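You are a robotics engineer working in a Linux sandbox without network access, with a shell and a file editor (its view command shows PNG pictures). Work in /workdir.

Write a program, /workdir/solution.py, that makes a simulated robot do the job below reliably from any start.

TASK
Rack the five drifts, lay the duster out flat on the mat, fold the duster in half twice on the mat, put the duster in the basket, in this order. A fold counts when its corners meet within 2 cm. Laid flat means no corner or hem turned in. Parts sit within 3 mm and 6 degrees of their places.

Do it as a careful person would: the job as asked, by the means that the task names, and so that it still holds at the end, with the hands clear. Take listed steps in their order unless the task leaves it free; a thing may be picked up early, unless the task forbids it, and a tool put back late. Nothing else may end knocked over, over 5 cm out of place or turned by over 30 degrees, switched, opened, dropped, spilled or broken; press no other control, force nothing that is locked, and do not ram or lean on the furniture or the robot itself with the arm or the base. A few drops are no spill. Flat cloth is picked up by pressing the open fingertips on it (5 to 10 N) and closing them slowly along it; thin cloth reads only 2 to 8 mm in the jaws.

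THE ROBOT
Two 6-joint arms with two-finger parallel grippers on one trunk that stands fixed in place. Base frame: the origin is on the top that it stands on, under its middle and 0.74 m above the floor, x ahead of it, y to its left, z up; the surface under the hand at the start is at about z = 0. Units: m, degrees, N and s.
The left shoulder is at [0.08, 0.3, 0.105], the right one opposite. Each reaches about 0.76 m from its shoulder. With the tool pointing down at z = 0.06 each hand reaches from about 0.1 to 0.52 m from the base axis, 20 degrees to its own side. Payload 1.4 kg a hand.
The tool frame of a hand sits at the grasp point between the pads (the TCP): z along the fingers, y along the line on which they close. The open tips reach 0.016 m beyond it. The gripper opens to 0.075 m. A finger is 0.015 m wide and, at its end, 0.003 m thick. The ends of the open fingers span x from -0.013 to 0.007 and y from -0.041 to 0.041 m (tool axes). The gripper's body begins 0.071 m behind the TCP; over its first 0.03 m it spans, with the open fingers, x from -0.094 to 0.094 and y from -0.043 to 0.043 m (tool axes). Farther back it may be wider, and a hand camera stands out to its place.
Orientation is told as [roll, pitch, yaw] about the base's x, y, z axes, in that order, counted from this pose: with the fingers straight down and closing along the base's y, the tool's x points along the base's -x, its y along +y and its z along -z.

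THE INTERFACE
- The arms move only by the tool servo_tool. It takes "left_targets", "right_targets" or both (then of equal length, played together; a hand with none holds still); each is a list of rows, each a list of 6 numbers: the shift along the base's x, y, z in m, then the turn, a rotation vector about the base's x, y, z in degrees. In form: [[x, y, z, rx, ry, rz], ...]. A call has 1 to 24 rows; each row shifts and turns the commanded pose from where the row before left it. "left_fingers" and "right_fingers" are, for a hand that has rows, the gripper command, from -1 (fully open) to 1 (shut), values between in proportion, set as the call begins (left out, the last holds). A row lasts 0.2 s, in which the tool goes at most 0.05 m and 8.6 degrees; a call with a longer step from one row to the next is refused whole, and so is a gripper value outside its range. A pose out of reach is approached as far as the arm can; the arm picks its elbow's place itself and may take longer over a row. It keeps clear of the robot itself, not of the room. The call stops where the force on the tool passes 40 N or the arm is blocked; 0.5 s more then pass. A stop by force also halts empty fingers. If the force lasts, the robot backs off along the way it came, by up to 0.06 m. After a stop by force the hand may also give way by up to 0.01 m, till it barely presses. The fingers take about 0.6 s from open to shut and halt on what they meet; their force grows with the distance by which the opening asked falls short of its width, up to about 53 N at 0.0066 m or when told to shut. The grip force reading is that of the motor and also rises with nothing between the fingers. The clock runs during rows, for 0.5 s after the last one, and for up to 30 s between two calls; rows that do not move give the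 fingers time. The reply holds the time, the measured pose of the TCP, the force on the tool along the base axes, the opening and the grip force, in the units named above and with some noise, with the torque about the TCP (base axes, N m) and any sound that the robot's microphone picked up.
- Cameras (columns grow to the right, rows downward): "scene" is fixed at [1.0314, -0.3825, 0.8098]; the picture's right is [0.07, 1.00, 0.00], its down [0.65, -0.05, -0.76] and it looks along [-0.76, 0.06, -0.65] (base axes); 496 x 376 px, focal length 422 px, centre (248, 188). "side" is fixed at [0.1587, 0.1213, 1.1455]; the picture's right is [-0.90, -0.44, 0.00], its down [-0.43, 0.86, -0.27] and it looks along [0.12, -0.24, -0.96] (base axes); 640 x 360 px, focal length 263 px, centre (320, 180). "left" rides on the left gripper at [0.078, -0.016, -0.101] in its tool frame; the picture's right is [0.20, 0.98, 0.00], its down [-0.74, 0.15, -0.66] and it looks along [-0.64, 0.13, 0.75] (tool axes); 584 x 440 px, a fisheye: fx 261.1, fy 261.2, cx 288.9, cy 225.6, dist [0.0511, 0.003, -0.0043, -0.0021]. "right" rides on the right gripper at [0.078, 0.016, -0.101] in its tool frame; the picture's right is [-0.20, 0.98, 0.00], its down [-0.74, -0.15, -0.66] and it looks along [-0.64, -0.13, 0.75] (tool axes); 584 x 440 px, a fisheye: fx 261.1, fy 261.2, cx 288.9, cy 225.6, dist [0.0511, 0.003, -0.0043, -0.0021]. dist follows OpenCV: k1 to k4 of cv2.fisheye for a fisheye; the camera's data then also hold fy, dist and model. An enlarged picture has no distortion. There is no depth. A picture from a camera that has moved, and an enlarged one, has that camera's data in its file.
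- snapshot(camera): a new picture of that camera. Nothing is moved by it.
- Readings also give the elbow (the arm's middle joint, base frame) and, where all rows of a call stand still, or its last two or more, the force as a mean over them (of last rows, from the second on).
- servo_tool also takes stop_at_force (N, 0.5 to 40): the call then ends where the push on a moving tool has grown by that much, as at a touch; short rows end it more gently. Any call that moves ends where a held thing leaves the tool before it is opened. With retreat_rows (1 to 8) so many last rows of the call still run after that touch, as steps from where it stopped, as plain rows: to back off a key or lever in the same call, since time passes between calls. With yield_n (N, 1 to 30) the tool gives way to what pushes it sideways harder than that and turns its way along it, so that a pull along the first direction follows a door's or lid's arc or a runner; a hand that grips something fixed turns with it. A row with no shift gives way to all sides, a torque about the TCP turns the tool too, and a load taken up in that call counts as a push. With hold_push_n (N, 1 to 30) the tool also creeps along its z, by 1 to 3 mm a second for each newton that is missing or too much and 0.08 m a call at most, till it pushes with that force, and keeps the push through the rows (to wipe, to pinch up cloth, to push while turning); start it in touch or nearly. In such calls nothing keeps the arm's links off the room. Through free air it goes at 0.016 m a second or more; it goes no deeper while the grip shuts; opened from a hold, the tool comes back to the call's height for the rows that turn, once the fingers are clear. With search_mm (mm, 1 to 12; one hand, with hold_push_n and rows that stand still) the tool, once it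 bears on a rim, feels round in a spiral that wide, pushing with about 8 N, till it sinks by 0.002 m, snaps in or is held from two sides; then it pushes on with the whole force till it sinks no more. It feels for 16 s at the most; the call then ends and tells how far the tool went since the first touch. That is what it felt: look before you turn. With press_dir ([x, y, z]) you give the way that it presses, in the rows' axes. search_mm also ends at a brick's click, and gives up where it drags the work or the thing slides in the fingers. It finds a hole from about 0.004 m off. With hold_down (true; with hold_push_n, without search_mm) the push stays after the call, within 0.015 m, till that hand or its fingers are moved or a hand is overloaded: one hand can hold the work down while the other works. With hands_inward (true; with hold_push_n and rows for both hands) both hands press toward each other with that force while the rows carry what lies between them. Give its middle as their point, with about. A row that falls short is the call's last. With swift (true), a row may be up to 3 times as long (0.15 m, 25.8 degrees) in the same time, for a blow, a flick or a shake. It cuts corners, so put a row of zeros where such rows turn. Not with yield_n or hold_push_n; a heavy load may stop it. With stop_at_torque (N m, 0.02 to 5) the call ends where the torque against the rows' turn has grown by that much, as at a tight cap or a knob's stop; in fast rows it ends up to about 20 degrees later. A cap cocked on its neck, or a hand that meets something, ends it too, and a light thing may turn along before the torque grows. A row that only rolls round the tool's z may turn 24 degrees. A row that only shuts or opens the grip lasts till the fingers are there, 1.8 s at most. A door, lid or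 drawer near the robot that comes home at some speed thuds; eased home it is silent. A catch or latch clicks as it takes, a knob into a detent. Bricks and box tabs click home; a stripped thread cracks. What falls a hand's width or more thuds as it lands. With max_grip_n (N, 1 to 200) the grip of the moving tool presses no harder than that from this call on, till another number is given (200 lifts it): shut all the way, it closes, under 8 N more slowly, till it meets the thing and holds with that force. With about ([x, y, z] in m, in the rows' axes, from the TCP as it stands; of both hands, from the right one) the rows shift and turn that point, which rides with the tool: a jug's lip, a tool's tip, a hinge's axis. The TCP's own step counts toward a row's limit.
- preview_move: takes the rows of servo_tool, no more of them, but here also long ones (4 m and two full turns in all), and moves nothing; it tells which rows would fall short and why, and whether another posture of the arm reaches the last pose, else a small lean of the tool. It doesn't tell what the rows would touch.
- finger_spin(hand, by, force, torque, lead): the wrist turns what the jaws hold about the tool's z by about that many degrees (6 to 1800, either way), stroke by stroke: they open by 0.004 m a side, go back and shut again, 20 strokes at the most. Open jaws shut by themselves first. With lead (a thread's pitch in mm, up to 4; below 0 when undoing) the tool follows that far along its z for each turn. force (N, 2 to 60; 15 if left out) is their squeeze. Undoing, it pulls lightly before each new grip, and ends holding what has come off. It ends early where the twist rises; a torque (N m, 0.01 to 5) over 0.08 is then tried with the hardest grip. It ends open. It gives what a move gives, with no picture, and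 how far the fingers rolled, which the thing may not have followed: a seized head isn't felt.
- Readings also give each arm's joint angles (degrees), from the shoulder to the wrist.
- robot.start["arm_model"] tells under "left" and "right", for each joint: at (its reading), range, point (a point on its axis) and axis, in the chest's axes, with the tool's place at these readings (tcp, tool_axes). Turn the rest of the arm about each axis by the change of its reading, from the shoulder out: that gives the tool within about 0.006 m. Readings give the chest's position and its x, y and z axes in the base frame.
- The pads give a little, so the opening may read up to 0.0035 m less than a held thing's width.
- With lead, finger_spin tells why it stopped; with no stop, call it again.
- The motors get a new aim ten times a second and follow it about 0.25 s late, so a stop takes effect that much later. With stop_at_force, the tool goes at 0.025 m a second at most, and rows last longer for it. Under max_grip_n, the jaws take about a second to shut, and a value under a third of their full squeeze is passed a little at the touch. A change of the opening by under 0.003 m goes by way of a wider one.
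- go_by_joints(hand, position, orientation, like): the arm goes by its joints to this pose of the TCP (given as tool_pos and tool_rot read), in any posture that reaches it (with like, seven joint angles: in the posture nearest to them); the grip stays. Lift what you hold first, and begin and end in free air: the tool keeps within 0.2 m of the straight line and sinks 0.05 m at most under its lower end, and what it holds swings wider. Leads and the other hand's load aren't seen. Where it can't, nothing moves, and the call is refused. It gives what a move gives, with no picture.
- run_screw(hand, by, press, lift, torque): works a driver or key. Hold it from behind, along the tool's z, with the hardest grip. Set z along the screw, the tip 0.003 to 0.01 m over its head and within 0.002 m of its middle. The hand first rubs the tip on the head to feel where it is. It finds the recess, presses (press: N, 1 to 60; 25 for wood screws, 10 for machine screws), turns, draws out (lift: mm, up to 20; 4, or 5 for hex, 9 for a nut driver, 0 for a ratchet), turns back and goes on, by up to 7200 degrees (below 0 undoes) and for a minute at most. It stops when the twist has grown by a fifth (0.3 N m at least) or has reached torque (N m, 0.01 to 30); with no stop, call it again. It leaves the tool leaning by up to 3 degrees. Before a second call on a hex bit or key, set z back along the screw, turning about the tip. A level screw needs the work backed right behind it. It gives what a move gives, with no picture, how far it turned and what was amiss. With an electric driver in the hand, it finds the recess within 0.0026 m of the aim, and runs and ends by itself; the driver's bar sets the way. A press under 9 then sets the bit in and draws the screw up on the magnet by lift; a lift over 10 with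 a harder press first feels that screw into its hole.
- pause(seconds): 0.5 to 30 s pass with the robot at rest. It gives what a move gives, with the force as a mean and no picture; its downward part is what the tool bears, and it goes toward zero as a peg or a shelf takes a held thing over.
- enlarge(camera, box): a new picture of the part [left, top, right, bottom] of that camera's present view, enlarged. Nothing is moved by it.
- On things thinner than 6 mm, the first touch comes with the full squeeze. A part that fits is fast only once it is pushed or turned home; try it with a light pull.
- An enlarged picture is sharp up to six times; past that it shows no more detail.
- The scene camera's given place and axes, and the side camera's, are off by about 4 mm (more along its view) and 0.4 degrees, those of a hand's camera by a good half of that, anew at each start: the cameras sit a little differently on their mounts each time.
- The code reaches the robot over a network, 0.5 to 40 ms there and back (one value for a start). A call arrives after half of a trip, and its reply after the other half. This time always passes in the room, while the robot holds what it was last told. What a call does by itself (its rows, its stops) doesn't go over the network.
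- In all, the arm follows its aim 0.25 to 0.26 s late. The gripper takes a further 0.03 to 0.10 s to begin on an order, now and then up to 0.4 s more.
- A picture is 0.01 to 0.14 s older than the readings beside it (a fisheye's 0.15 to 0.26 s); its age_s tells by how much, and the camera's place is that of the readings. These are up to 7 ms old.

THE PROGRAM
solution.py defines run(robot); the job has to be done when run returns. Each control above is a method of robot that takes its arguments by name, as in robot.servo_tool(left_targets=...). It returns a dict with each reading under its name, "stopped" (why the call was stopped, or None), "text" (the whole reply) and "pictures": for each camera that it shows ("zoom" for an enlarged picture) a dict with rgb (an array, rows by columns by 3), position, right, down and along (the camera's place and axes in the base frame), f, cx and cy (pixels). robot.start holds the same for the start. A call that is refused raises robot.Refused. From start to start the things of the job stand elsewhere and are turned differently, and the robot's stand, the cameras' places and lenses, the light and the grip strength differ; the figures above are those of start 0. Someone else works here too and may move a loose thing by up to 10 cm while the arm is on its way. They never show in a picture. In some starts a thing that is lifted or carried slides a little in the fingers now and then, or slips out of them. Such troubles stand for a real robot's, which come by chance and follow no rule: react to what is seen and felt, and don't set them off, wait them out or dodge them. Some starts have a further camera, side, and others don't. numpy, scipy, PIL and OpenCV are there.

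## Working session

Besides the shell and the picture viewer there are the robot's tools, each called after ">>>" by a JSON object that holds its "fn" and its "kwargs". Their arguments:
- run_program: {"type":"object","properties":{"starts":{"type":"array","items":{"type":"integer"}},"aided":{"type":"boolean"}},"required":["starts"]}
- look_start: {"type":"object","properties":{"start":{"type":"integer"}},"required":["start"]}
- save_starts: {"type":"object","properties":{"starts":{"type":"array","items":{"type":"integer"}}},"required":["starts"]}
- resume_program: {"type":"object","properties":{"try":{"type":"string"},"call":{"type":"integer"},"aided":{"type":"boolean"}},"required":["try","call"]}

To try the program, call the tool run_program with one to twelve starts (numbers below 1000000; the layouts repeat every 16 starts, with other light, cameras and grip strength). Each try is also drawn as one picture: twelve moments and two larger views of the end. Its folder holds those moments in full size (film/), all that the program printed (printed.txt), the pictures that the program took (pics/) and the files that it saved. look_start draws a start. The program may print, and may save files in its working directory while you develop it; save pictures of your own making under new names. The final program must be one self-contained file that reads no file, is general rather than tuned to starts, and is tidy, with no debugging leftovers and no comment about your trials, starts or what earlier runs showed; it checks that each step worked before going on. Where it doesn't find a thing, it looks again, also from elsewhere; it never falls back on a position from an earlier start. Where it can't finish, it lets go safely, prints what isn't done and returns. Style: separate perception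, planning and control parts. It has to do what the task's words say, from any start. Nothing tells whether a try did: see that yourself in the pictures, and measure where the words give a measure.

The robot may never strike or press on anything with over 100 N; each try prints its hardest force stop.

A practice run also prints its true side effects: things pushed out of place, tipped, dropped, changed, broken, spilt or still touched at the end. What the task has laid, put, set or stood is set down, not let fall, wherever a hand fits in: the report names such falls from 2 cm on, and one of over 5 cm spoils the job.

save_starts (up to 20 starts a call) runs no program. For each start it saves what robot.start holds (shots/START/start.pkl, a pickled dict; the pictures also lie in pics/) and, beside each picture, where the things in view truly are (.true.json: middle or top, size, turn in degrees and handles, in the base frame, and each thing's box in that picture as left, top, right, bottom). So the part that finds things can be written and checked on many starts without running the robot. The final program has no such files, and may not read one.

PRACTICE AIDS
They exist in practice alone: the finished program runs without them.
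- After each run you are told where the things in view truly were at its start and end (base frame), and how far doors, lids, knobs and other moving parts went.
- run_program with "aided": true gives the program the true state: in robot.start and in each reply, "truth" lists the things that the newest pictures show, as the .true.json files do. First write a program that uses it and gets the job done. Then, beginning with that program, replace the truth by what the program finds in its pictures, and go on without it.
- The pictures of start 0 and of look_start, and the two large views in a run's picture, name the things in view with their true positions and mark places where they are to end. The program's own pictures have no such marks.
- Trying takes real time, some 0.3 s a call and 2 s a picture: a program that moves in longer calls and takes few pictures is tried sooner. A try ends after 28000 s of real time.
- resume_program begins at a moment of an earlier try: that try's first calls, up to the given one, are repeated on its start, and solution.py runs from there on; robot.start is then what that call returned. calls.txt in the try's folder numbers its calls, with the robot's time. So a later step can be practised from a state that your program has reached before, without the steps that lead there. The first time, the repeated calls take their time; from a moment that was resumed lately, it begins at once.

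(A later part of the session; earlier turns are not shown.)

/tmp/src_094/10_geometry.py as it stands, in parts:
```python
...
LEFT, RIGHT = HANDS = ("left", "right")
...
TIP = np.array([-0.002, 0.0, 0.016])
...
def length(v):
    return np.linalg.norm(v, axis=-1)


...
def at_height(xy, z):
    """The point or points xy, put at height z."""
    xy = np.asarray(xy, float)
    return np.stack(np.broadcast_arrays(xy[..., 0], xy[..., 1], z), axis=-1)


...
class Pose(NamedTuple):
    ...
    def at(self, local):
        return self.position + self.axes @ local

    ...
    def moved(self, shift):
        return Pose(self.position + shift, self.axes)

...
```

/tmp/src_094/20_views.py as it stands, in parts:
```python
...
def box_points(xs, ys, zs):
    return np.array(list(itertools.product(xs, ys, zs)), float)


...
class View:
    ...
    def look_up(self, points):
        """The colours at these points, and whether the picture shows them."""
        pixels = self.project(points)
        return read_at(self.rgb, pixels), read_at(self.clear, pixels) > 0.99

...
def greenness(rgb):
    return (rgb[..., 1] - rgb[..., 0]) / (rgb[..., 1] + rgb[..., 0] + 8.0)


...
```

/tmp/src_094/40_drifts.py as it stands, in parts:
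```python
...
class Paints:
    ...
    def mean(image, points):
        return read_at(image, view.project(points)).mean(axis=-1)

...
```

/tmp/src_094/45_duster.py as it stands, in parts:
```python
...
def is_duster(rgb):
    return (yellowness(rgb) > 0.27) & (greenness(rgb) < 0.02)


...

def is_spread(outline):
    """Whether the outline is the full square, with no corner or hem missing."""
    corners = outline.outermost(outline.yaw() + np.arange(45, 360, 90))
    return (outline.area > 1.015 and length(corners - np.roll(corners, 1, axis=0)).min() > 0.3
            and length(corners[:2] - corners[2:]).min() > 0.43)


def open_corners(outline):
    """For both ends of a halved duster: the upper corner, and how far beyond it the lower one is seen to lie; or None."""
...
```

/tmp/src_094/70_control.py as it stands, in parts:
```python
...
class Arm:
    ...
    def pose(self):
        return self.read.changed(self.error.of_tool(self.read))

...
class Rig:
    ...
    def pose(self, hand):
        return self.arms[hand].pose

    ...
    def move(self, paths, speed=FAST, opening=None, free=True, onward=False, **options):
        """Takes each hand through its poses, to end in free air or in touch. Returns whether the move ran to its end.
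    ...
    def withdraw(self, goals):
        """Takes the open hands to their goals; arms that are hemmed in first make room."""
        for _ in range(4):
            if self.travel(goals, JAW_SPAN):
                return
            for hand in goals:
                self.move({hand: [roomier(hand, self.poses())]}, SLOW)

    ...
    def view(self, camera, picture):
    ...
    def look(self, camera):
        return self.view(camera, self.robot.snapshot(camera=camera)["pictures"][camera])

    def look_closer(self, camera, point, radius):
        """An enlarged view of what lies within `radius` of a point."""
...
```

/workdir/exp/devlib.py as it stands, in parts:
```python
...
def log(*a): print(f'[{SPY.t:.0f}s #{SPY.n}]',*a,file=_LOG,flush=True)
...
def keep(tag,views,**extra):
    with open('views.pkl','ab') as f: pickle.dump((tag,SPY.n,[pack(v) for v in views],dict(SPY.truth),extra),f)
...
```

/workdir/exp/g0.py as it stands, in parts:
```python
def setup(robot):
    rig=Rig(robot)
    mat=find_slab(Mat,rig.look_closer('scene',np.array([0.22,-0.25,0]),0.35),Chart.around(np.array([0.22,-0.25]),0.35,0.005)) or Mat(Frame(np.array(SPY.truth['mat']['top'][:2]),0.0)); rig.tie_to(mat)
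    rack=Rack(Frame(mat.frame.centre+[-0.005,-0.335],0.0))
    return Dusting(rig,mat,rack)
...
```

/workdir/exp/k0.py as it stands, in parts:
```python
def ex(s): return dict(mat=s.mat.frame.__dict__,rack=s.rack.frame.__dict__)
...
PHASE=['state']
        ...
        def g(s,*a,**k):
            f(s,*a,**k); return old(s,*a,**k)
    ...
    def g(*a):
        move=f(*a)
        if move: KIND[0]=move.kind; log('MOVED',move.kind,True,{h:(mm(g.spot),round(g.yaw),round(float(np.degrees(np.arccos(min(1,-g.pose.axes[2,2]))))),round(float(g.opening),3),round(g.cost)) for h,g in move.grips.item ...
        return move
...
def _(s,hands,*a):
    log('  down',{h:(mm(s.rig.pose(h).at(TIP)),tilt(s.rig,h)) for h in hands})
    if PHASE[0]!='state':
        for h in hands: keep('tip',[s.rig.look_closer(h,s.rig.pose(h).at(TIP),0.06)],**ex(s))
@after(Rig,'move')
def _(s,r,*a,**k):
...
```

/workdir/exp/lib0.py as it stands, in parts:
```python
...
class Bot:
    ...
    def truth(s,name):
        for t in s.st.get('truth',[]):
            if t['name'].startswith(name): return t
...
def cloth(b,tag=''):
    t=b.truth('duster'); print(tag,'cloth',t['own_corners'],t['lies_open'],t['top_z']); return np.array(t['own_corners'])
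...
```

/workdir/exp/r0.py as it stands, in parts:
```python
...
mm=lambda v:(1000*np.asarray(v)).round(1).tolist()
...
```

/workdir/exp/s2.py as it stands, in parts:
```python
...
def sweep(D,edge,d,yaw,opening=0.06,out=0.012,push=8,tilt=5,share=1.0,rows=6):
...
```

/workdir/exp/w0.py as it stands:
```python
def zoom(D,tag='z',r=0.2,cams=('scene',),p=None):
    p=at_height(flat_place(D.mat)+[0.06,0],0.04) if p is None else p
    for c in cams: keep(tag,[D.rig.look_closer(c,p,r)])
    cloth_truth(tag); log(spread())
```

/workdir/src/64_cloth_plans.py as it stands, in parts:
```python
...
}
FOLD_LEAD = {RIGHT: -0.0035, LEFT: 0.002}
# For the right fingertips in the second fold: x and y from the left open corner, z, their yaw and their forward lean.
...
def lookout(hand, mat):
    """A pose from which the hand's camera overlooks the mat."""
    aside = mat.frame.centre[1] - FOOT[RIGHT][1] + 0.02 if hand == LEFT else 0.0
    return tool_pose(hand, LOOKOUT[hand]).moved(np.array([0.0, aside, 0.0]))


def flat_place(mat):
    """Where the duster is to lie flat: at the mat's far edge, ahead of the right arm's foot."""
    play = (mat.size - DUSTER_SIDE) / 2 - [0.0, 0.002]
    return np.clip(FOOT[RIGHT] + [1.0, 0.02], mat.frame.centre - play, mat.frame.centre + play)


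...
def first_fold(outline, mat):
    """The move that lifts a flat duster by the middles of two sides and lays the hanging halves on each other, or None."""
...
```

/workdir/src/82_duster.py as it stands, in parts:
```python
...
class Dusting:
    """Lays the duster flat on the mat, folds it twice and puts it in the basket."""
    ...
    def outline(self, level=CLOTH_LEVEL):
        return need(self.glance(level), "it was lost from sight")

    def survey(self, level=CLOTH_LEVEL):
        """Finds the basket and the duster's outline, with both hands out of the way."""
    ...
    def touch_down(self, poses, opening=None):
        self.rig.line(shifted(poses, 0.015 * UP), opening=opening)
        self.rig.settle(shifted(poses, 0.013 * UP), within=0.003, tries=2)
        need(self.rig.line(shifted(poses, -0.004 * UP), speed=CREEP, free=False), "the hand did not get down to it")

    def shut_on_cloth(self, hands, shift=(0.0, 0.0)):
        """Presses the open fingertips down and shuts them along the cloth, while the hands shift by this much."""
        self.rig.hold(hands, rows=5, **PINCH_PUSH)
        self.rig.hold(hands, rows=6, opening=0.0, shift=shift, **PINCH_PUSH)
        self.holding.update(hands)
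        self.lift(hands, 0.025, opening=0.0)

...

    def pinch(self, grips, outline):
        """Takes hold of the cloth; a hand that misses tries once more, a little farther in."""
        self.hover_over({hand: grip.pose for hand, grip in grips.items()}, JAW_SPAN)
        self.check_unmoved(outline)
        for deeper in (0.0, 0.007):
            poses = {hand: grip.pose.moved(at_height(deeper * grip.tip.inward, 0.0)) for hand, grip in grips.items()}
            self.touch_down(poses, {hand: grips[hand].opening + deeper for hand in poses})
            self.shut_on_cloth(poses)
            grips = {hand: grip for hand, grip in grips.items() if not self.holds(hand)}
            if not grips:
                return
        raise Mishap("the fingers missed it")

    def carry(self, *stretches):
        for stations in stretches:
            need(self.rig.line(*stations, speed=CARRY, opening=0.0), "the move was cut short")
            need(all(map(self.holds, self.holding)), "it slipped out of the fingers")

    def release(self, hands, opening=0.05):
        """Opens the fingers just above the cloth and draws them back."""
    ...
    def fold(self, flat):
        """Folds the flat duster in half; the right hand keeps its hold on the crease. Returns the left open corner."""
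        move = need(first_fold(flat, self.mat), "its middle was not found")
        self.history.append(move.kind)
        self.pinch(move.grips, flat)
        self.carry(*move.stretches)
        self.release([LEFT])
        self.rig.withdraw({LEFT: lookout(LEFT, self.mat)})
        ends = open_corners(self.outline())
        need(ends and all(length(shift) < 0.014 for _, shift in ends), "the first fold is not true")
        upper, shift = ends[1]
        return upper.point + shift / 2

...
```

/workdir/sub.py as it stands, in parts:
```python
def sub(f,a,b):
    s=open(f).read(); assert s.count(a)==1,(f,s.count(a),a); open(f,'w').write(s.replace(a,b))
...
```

View /workdir/my/m.png

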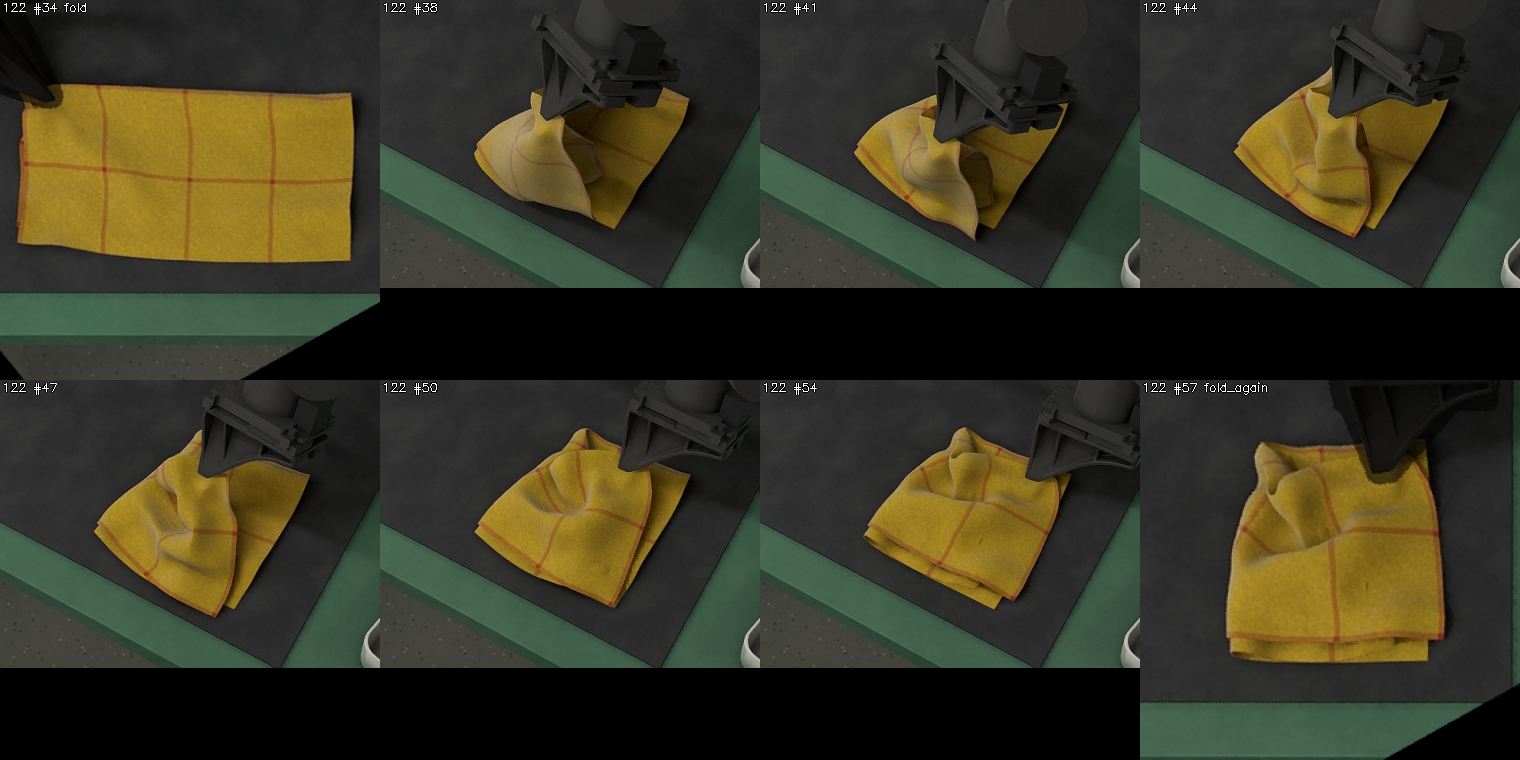

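```bash
cd /workdir; cat src/20_views.py; sed -n '/^class ArmError/,$p' src/30_mat.py | head -90; grep -n "TIP\b.*=" src/10_geometry.py | head -3
```

```text
# ======================================================================================
# Perception: pictures
# ======================================================================================


def box_points(xs, ys, zs):
    return np.array(list(itertools.product(xs, ys, zs)), float)


TRUNK_PARTS = [box_points((-0.05, 0.05), (-0.05, 0.05), (0.0, 0.06)), box_points((-0.02, 0.02), (-0.02, 0.02), (0.0, 1.0))]


def hand_parts(opening):
    """Corner points of the gripper's convex parts, in tool axes."""
    finger = np.vstack([box_points((-0.008, 0.004), (0.0, 0.003), (0.017,)),
                        box_points((-0.085, 0.012), (0.0, 0.025), (-0.064,))]) + [0, opening / 2, 0]
    return [finger, finger * [1, -1, 1],
            box_points((-0.094, 0.002), (-0.066, 0.066), (-0.066, -0.1)),
            box_points((-0.078, -0.01), (-0.034, 0.034), (-0.1, -0.2))]


def camera_parts(hand):
    """Corner points of a hand's camera and of its stalk, in tool axes."""
    box = box_points((0.07, 0.108), (-0.004, 0.04), (-0.132, -0.094))
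    stalk = np.vstack([box_points((-0.01,), (-0.01, 0.01), (-0.16, -0.145)), box_points((0.09,), (0.005, 0.025), (-0.14, -0.125))])
    return [corners * [1, MIRROR[hand], 1] for corners in (box, stalk)]


def points_within(corners, count=5):
    """Points on all the lines between the corners of a convex body."""
    first, second = np.triu_indices(len(corners), 1)
    return np.unique(np.linspace(corners[first], corners[second], count).reshape(-1, 3).round(4), axis=0)


@dataclass
class Chart:
    """A grid of square cells on the table: rows grow with x, columns with y."""
    low: np.ndarray
    high: np.ndarray
    cell: float

    @classmethod
    def around(cls, centre, reach, cell):
        """A square chart with a cell right at its centre."""
        reach = cell * np.ceil(reach / cell)
        return cls(centre - reach, centre + reach + cell / 2, cell)

    def places(self):
        xs, ys = (np.arange(self.low[i], self.high[i], self.cell) for i in (0, 1))
        return np.stack(np.meshgrid(xs, ys, indexing="ij"), axis=-1)

    def place(self, pixels):
        return self.low + np.asarray(pixels, float)[..., ::-1] * self.cell

    def pixel(self, places):
        return ((np.asarray(places)[..., :2] - self.low) / self.cell)[..., ::-1]


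def read_at(image, pixels):
    """The values of an image at pixels [..., (column, row)]; zero outside it."""
    shape = pixels.shape[:-1]
    grid = np.ascontiguousarray(pixels, np.float32).reshape(shape[0] if shape else 1, -1, 2)
    return cv2.remap(image.astype(np.float32), grid, None, cv2.INTER_LINEAR).reshape(shape + image.shape[2:])


def mean_over(image, window):
    """At each cell, the mean of the image over the window put there."""
    return cv2.filter2D(image.astype(np.float32), -1, window / window.sum(), borderType=cv2.BORDER_CONSTANT)


class View:
    """A picture with its camera's geometry."""

    def __init__(self, picture):
        self.rgb = np.asarray(picture["rgb"], np.float32)
        self.position = np.array(picture["position"], float)
        axes = np.stack([picture["right"], picture["down"], picture["along"]], axis=1)
        self.axes = Rotation.from_matrix(axes).as_matrix()
        self.focal = np.array([picture["f"], picture.get("fy", picture["f"])])
        self.centre = np.array([picture["cx"], picture["cy"]]) - 0.5
        self.fisheye = picture.get("model") == "fisheye"
        self.clear = np.ones(self.rgb.shape[:2], np.uint8)
        self.off_axis = np.linspace(0.0, 1.5, 1501)
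        if self.fisheye:
            self.radii = self.off_axis * np.polyval([*picture["dist"][::-1], 1.0], self.off_axis ** 2)
            rows, columns = np.indices(self.clear.shape)
            self.clear[np.hypot(columns - self.centre[0], rows - self.centre[1]) > 1.1 * self.focal[0]] = 0
        else:
            self.radii = np.tan(self.off_axis)

    def project(self, points):
        local = (np.asarray(points) - self.position) @ self.axes
        radius = np.interp(np.arctan2(length(local[..., :2]), local[..., 2]), self.off_axis, self.radii)
        return self.centre + self.focal * unit(local[..., :2]) * np.asarray(radius)[..., None]

    def rays(self, pixels):
        flat = (np.asarray(pixels, float) - self.centre) / self.focal
        angle = np.asarray(np.interp(length(flat), self.radii, self.off_axis))[..., None]
        return np.concatenate([unit(flat) * np.sin(angle), np.cos(angle)], axis=-1) @ self.axes.T

    def on_level(self, pixels, z):
        """Where the rays through these pixels meet the level z."""
        return meet_level(self.position, self.rays(pixels), z)

    def look_up(self, points):
        """The colours at these points, and whether the picture shows them."""
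        pixels = self.project(points)
        return read_at(self.rgb, pixels), read_at(self.clear, pixels) > 0.99

    def hide(self, parts, margin=4):
        """Marks what these convex bodies, each given by its corner points, cover in the picture."""
        for points in map(points_within, parts):
            points = points[unit(points - self.position) @ self.axes[:, 2] > 0.1]
            if len(points) > 2:
                hull = cv2.convexHull(self.project(points).round().astype(np.int32))
                cv2.fillConvexPoly(self.clear, hull, 0)
                cv2.polylines(self.clear, [hull], True, 0, 2 * margin)

    def camera_after(self, step, pivot):
        """The camera's place and axes after a step that turns about `pivot`."""
        rotation = turn(step[3:])
        return pivot + step[:3] + rotation @ (self.position - pivot), rotation @ self.axes


def meet_level(origin, rays, z):
    return origin[:2] + rays[..., :2] * ((z - origin[2]) / np.minimum(rays[..., 2:], -1e-3))


def greenness(rgb):
    return (rgb[..., 1] - rgb[..., 0]) / (rgb[..., 1] + rgb[..., 0] + 8.0)


def yellowness(rgb):
    return (rgb[..., 0] - rgb[..., 2]) / (rgb[..., 0] + rgb[..., 2] + 8.0)


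def arm_parts(hand, pose, opening, with_camera=True):
    """Corner points of convex bodies that cover an arm with its hand, in the base frame."""
    angles = joint_angles(hand, pose)
    joints = [at_height(FOOT[hand], 0.035)] + arm_shape(hand, angles)[0]
    cube = ARM_RADIUS * box_points((-1, 1), (-1, 1), (-1, 1)) @ turn(MIRROR[hand] * angles[0] * UP).T
    carried = hand_parts(opening) + (camera_parts(hand) if with_camera else [])
    return ([pose.position + corners @ pose.axes.T for corners in carried]
            + [np.vstack([a + cube, b + cube]) for a, b in zip(joints, joints[1:])])


def peak_offsets(scores, offsets):
    """For each row of scores, the offset of its peak (between samples) and the peak's height."""
    best = np.clip(scores.argmax(axis=1), 1, scores.shape[1] - 2)
    before, top, after = (scores[np.arange(len(scores)), best + i] for i in (-1, 0, 1))
    between = np.clip(0.5 * (after - before) / np.maximum(2 * top - before - after, 1e-9), -1, 1)
    return offsets[best] + between * (offsets[1] - offsets[0]), top

class ArmError:
    """A Kalman filter for the difference between an arm's readings and its true pose.

    Its values: the play of each joint, the offset of each joint, the sag of three joints,
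    the shift of the foot, and the shift and turn of the hand's camera on its mount.
    """
    DOUBT = np.array([0.25, 0.25, 0.25, 0.3, 0.4, 0.3] + [1.0, 1.3, 1.3, 3.0, 3.0, 3.0] + [3.0, 3.0, 1.0]
                     + [0.01] * 3 + [0.002] * 3 + [0.25] * 3)

    def __init__(self, hand):
        self.hand = hand
        self.values = np.zeros(len(self.DOUBT))
        self.spread = np.diag(self.DOUBT ** 2)

    def effects(self, read):
        """The step of the tool's camera for a unit of each value, as columns."""
        angles = joint_angles(self.hand, read)
        joints = jacobian(self.hand, angles)
        points = np.array(arm_shape(self.hand, angles)[0])
        load, shoulder, elbow = length(np.array([(points[3] + read.position) / 2, *points[:2]])[:, :2] - FOOT[self.hand])
        sag = joints[:, 1:4] * [load - shoulder, load - elbow, np.sin(np.radians(angles[1:4].sum()))]
        return np.hstack([joints, joints, sag, np.eye(6, 3), np.kron(np.eye(2), read.axes)])

    def of_tool(self, read):
        """The step from a tool pose as it is read to the true one."""
        return self.effects(read)[:, :-6] @ self.values[:-6]

    def forget_play(self, travel):
        """Accounts for the joints having moved by `travel`."""
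        kept = np.append(np.exp(-travel / 4.0), np.ones(len(self.DOUBT) - 6))
        self.values *= kept
        self.spread = np.outer(kept, kept) * self.spread + np.diag((1 - kept ** 2) * self.DOUBT ** 2)

    def loosen(self):
        """Accounts for the pictures being tied to another slab from now on."""
        self.spread = self.spread + np.diag((0.4 * self.DOUBT) ** 2)

    def learn(self, view, read, slab):
        """Corrects a view of the hand's camera, and learns from the correction."""
        effects = self.effects(read)
        guess, spread = effects @ self.values, effects @ self.spread @ effects.T
        if slab is None:
            view.position, view.axes = view.camera_after(guess, read.position)
            return
        step, left_over = tie(view, slab, read.position, guess, spread)
        gain = self.spread @ effects.T @ np.linalg.inv(spread)
        self.values = self.values + gain @ (step - guess)
        self.spread = self.spread - gain @ (spread - left_over) @ gain.T
37:TIP = np.array([-0.002, 0.0, 0.016])
```

```bash
cd /workdir; python3 - <<'E'
from sub import *
f='src/45_duster.py'
sub(f,'def is_spread(outline):','''def line_offset(view, pose):
    """How far along the tool's y a line of the check lies from the middle between the open fingertips, which stand on the cloth."""
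    offsets = np.linspace(-0.04, 0.04, 161)
    strip = pose.position + box_points((0.004,), offsets, np.linspace(0.008, 0.013, 6)) @ pose.axes.T
    rgb = view.look_up(strip.reshape(len(offsets), -1, 3))[0].mean(axis=1)
    runs = ndimage.label(is_duster(rgb))[0]
    offsets = offsets - offsets[runs == runs[len(runs) // 2]].mean()
    redness = ndimage.gaussian_filter1d(greenness(rgb), 3, order=2)
    return offsets[np.argmax(redness * (np.abs(offsets) < 0.017))]


def is_spread(outline):''')
f='src/64_cloth_plans.py'
sub(f,'FOLD_LEAD = {RIGHT: -0.0035, LEFT: 0.002}','FOLD_LEAD = {RIGHT: -0.0035, LEFT: -0.001}')
f='src/82_duster.py'
sub(f,'''    def pinch(self, grips, outline):
''','''    def centre_on_line(self, poses):
        """Sets the open fingertips down anew until a line of the check runs midway between them."""
        rig = self.rig
        for _ in range(4):
            offsets = {hand: line_offset(rig.look_closer(hand, rig.pose(hand).at(TIP), 0.05), rig.pose(hand)) for hand in poses}
            poses = {hand: pose.moved(offsets[hand] * pose.axes[:, 1]) for hand, pose in poses.items() if abs(offsets[hand]) > 0.002}
            if not poses:
                return
            self.touch_down(poses)

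    def pinch(self, grips, outline, on_line=False):
''')
sub(f,'''            self.shut_on_cloth(poses)
            grips =''','''            if on_line:
                self.centre_on_line(poses)
            self.shut_on_cloth(poses)
            grips =''')
sub(f,'self.pinch(move.grips, flat)','self.pinch(move.grips, flat, on_line=True)')
sub('exp/k0.py',"""    if PHASE[0]!='state':
        for h in hands: keep('tip',[s.rig.look_closer(h,s.rig.pose(h).at(TIP),0.06)],**ex(s))
""","""_lo=line_offset
def line_offset(v,p):
    r=_lo(v,p); log('  SAY line',mm(p.at(TIP)),'x offset',mm(r*p.axes[0,1])); keep('tip',[v],pose=(p.position,p.axes)); return r
""")
E
./var t3 "flat=1,peak=[(-0.015,-0.065,0.16,55,35)],down=[(-0.013,-0.045,0.148,60,35),(-0.013,-0.03,0.13,65,35),(-0.05,-0.032,0.1,75,35),(-0.095,-0.04,0.06,84,30),(-0.137,-0.029,0.02,92,30)]"
```

```text
(no output)
```

>>> {"fn": "resume_program", "kwargs": {"try": "096_start122", "call": 414, "aided": true}}

```text
start 122: the program ran to its end; ended at 536 s after 73 calls; force stops 0; side effects: duster is still touched; picture: runs/100_start122/film.png
truly, at the start (base frame, m): red bearing drift middle [0.448, -0.59, 0.025], turned -13.0 degrees; purple bearing drift middle [0.331, -0.599, 0.025], turned 35.0 degrees; blue bearing drift middle [0.282, -0.725, 0.025], turned -172.0 degrees; green bearing drift middle [0.322, -0.54, 0.025], turned 99.0 degrees; orange bearing drift middle [0.421, -0.654, 0.025], turned 47.0 degrees; duster middle [0.21, -0.313, 0.023], its own corners [[0.149, -0.327, 0.005], [0.118, -0.255, 0.009], [0.226, -0.354, 0.048], [0.298, -0.379, 0.004]], 23% lying open; mat top [0.22, -0.3, 0.003], turned 90.0 degrees; cloth basket top [0.304, 0.116, 0.004], turned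 77.0 degrees; basket middle [0.304, 0.116, 0.02], turned 77.0 degrees; clipboard middle [-0.105, -0.72, 0.009], turned 176.0 degrees
truly, at the end (base frame, m): red bearing drift middle [0.227, -0.683, 0.033], turned -37.0 degrees; purple bearing drift middle [0.227, -0.635, 0.033], turned 20.0 degrees; blue bearing drift middle [0.227, -0.587, 0.033], turned -172.0 degrees; green bearing drift middle [0.175, -0.663, 0.033], turned 35.0 degrees; orange bearing drift middle [0.175, -0.607, 0.033], turned 17.0 degrees; duster middle [0.32, -0.202, 0.015], its own corners [[0.372, -0.118, 0.004], [0.346, -0.194, 0.006], [0.386, -0.137, 0.004], [0.379, -0.175, 0.015]], 21% lying open; mat top [0.22, -0.3, 0.003], turned 90.0 degrees; cloth basket top [0.304, 0.116, 0.004], turned 77.0 degrees; basket middle [0.304, 0.116, 0.02], turned 77.0 degrees
real 95 cpu 7
```

```bash
cd /workdir; ./folds 1 4 380
```

```text
100_start122
[482s #20]   SAY line [313.9,-155.3,6.2] x offset 0.5
[482s #22]   SAY line [298.2,-426.5,5.2] x offset -4.0
[487s #28]   SAY line [296.6,-427.9,5.0] x offset -2.5
[491s #33]   SAY line [291.5,-427.2,4.9] x offset 2.5
[495s #38]   SAY line [292.7,-426.1,5.1] x offset 1.2
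[520s #50]   OPEN 0 [0.2,-13.9] true [-12.0,-13.0,-15.0] upper err [-2.3,13.1]
[520s #50]   OPEN 1 [0.2,-13.9] true [-11.0,-41.0,-1.0] upper err [1.3,10.3]
[520s #50] SAY folded
[528s #54] SAY [-16.2,-67.3,157.8] [[-13,-44,18],[-42,-56,19],[-2,-3,19],[-19,-22,50]] max 66 xy 66
[529s #57] SAY [-14.9,-44.9,146.3] [[-13,-44,17],[-41,-50,18],[-1,-4,20],[-21,-5,39]] max 61 xy 61
[530s #60] SAY [-12.5,-30.0,129.1] [[-12,-44,14],[-1,-4,15],[-19,-1,19],[-41,-58,21]] max 67 xy 67
[532s #63] SAY [-49.8,-32.0,100.3] [[-4,-6,4],[-20,-4,11],[-13,-45,13],[-43,-55,16]] max 64 xy 63
[534s #67] SAY [-95.0,-38.9,60.9] [[-5,-6,4],[-45,-57,8],[-21,-4,9],[-13,-45,13]] max 65 xy 65
[536s #70] SAY [-139.5,-29.8,18.9] [[-20,15,4],[-6,-4,4],[-46,-61,6],[-13,-42,15]] max 80 xy 80
[536s #73]   OVER [0.0,51.5] crease 51.5 [[-20,15,4],[-6,-4,4],[-46,-61,6],[-13,-42,15]] max 80 xy 80
[536s #73]   QUART False 5 [159.0,160.5] 0.215 [[1,38,4],[15,19,4],[-25,-38,6],[8,-19,15]] max 80 xy 80
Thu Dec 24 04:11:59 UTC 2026
```

View /workdir/my/m.png

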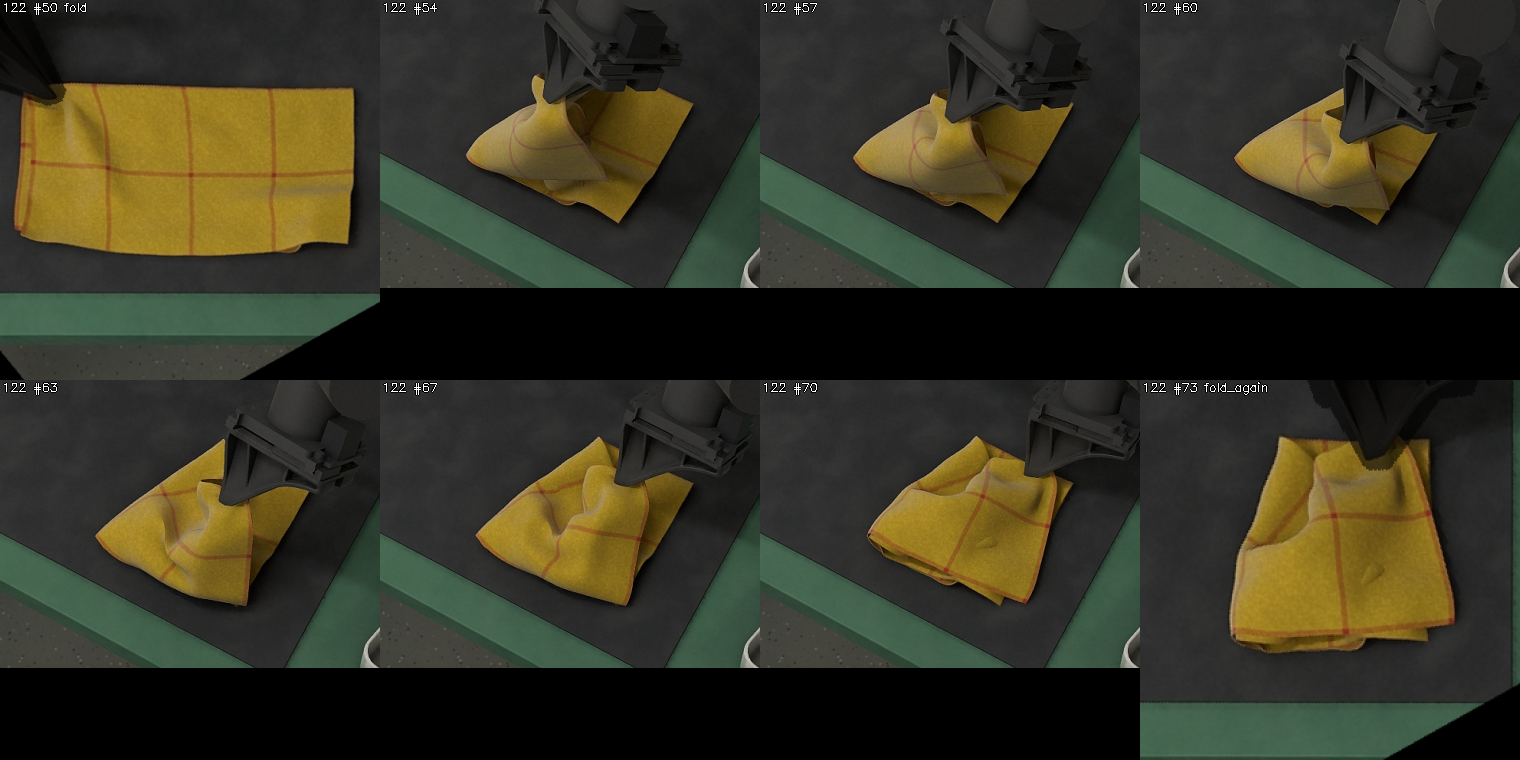

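```bash
cd /workdir
grep -n "yaw\|holding_at\|stations" exp/x1.py | head -30; cat > exp/b1.py <<'E'
VAR=dict()
def hung(D):
    D.rig.look('scene'); c=np.array(SPY.truth['duster']['own_corners'])
    for h in HANDS:
        t=D.rig.pose(h).at(TIP); p=c[np.argsort(length(c-t))[:2]]; p=p[p[:,0].argsort()]; log('SAY',h,'near/far',mm(length(p-t)),mm(p[0]-t),mm(p[1]-t))
def main(robot):
    D=setup(robot); rig=D.rig; FOLD_LEAD.update(VAR.get('lead',{})); o=D.survey(); PHASE[0]='fold'
    move=first_fold(o,D.mat)
    def centre(s,poses):
        for h in poses: line_offset(rig.look_closer(h,rig.pose(h).at(TIP),0.05),rig.pose(h))
    if not VAR.get('centre'): Dusting.centre_on_line=centre
    grips={h:g._replace(opening=VAR.get('w',0.055)) for h,g in move.grips.items()}
    D.pinch(grips,o,True)
    for h in HANDS: keep('z',[rig.look_closer(h,rig.pose(h).at(TIP),0.05)])
    P=at_height(flat_place(D.mat)+[0.12,0],0.05)
    D.carry(move.stretches[0]); hung(D); zoom(D,p=P)
    for part in (move.stretches[1][:2],move.stretches[1][2:]): D.carry(part); hung(D); zoom(D,p=P)
    D.release([LEFT]); rig.withdraw({LEFT:lookout(LEFT,D.mat)}); open_corners(D.outline())
E
./var b1 "lead=dict(left=0.0,right=-0.002),w=0.06"
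```

```text
1:def neck_pose(h,neck,yaw,lean): return within_reach(h, Pose.placing(TIP, at_height(neck.centre, CLOTH_LEVEL+0.0001*abs(lean)), attitude(yaw,lean)))
2:def gath(D,h,neck,yaw,lean):
4:    D.hover_over({h:neck_pose(h,neck,yaw,lean)},JAW_SPAN)
6:    n=find_duster([view],D.mat,D.rack,CLOTH_LEVEL+0.004).neck(neck.yaw); log('NECK',mm(neck.centre),mm(n.centre))
7:    D.touch_down({h:neck_pose(h,n,yaw,lean)}); D.shut_on_cloth([h]); return n
11:    def st(x,y,z,yaw=-20,lean=0): return {RIGHT:holding_at(RIGHT,np.array([x,y]),z,yaw,lean,yaw)}
```

>>> {"fn": "resume_program", "kwargs": {"try": "096_start122", "call": 414, "aided": true}}

```text
start 122: the program ran to its end; ended at 510 s after 46 calls; force stops 0; side effects: duster is still touched; picture: runs/101_start122/film.png
truly, at the start (base frame, m): red bearing drift middle [0.448, -0.59, 0.025], turned -13.0 degrees; purple bearing drift middle [0.331, -0.599, 0.025], turned 35.0 degrees; blue bearing drift middle [0.282, -0.725, 0.025], turned -172.0 degrees; green bearing drift middle [0.322, -0.54, 0.025], turned 99.0 degrees; orange bearing drift middle [0.421, -0.654, 0.025], turned 47.0 degrees; duster middle [0.21, -0.313, 0.023], its own corners [[0.149, -0.327, 0.005], [0.118, -0.255, 0.009], [0.226, -0.354, 0.048], [0.298, -0.379, 0.004]], 23% lying open; mat top [0.22, -0.3, 0.003], turned 90.0 degrees; cloth basket top [0.304, 0.116, 0.004], turned 77.0 degrees; basket middle [0.304, 0.116, 0.02], turned 77.0 degrees; clipboard middle [-0.105, -0.72, 0.009], turned 176.0 degrees
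truly, at the end (base frame, m): red bearing drift middle [0.227, -0.683, 0.033], turned -37.0 degrees; purple bearing drift middle [0.227, -0.635, 0.033], turned 20.0 degrees; blue bearing drift middle [0.227, -0.587, 0.033], turned -172.0 degrees; green bearing drift middle [0.175, -0.663, 0.033], turned 35.0 degrees; orange bearing drift middle [0.175, -0.607, 0.033], turned 17.0 degrees; duster middle [0.323, -0.291, 0.007], its own corners [[0.411, -0.442, 0.004], [0.378, -0.451, 0.015], [0.392, -0.141, 0.013], [0.393, -0.126, 0.004]], 52% lying open; mat top [0.22, -0.3, 0.003], turned 90.0 degrees; cloth basket top [0.304, 0.116, 0.004], turned 77.0 degrees; basket middle [0.304, 0.116, 0.02], turned 77.0 degrees
real 69 cpu 5
```

```bash
cd /workdir; ./folds 1 3 500
```

```text
101_start122
[482s #20]   SAY line [314.4,-152.3,6.4] x offset -0.0
[482s #22]   SAY line [302.8,-426.6,5.1] x offset -6.5
[498s #33] SAY left near/far [134.8,137.1] [20.8,5.4,-133.1] [32.8,3.4,-133.1]
[500s #36] SAY left near/far [122.9,135.6] [82.3,1.0,-91.3] [109.3,-1.0,-80.3]
[503s #39] SAY left near/far [142.9,144.3] [142.7,7.2,0.9] [142.7,20.2,-8.1]
[510s #46]   OPEN 0 [30.1,7.0] true [33.0,9.0,-11.0] upper err [-4.8,10.9]
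[510s #46]   OPEN 1 [3.5,7.5] true [1.0,15.0,-9.0] upper err [0.2,10.4]
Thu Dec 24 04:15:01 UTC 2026
```

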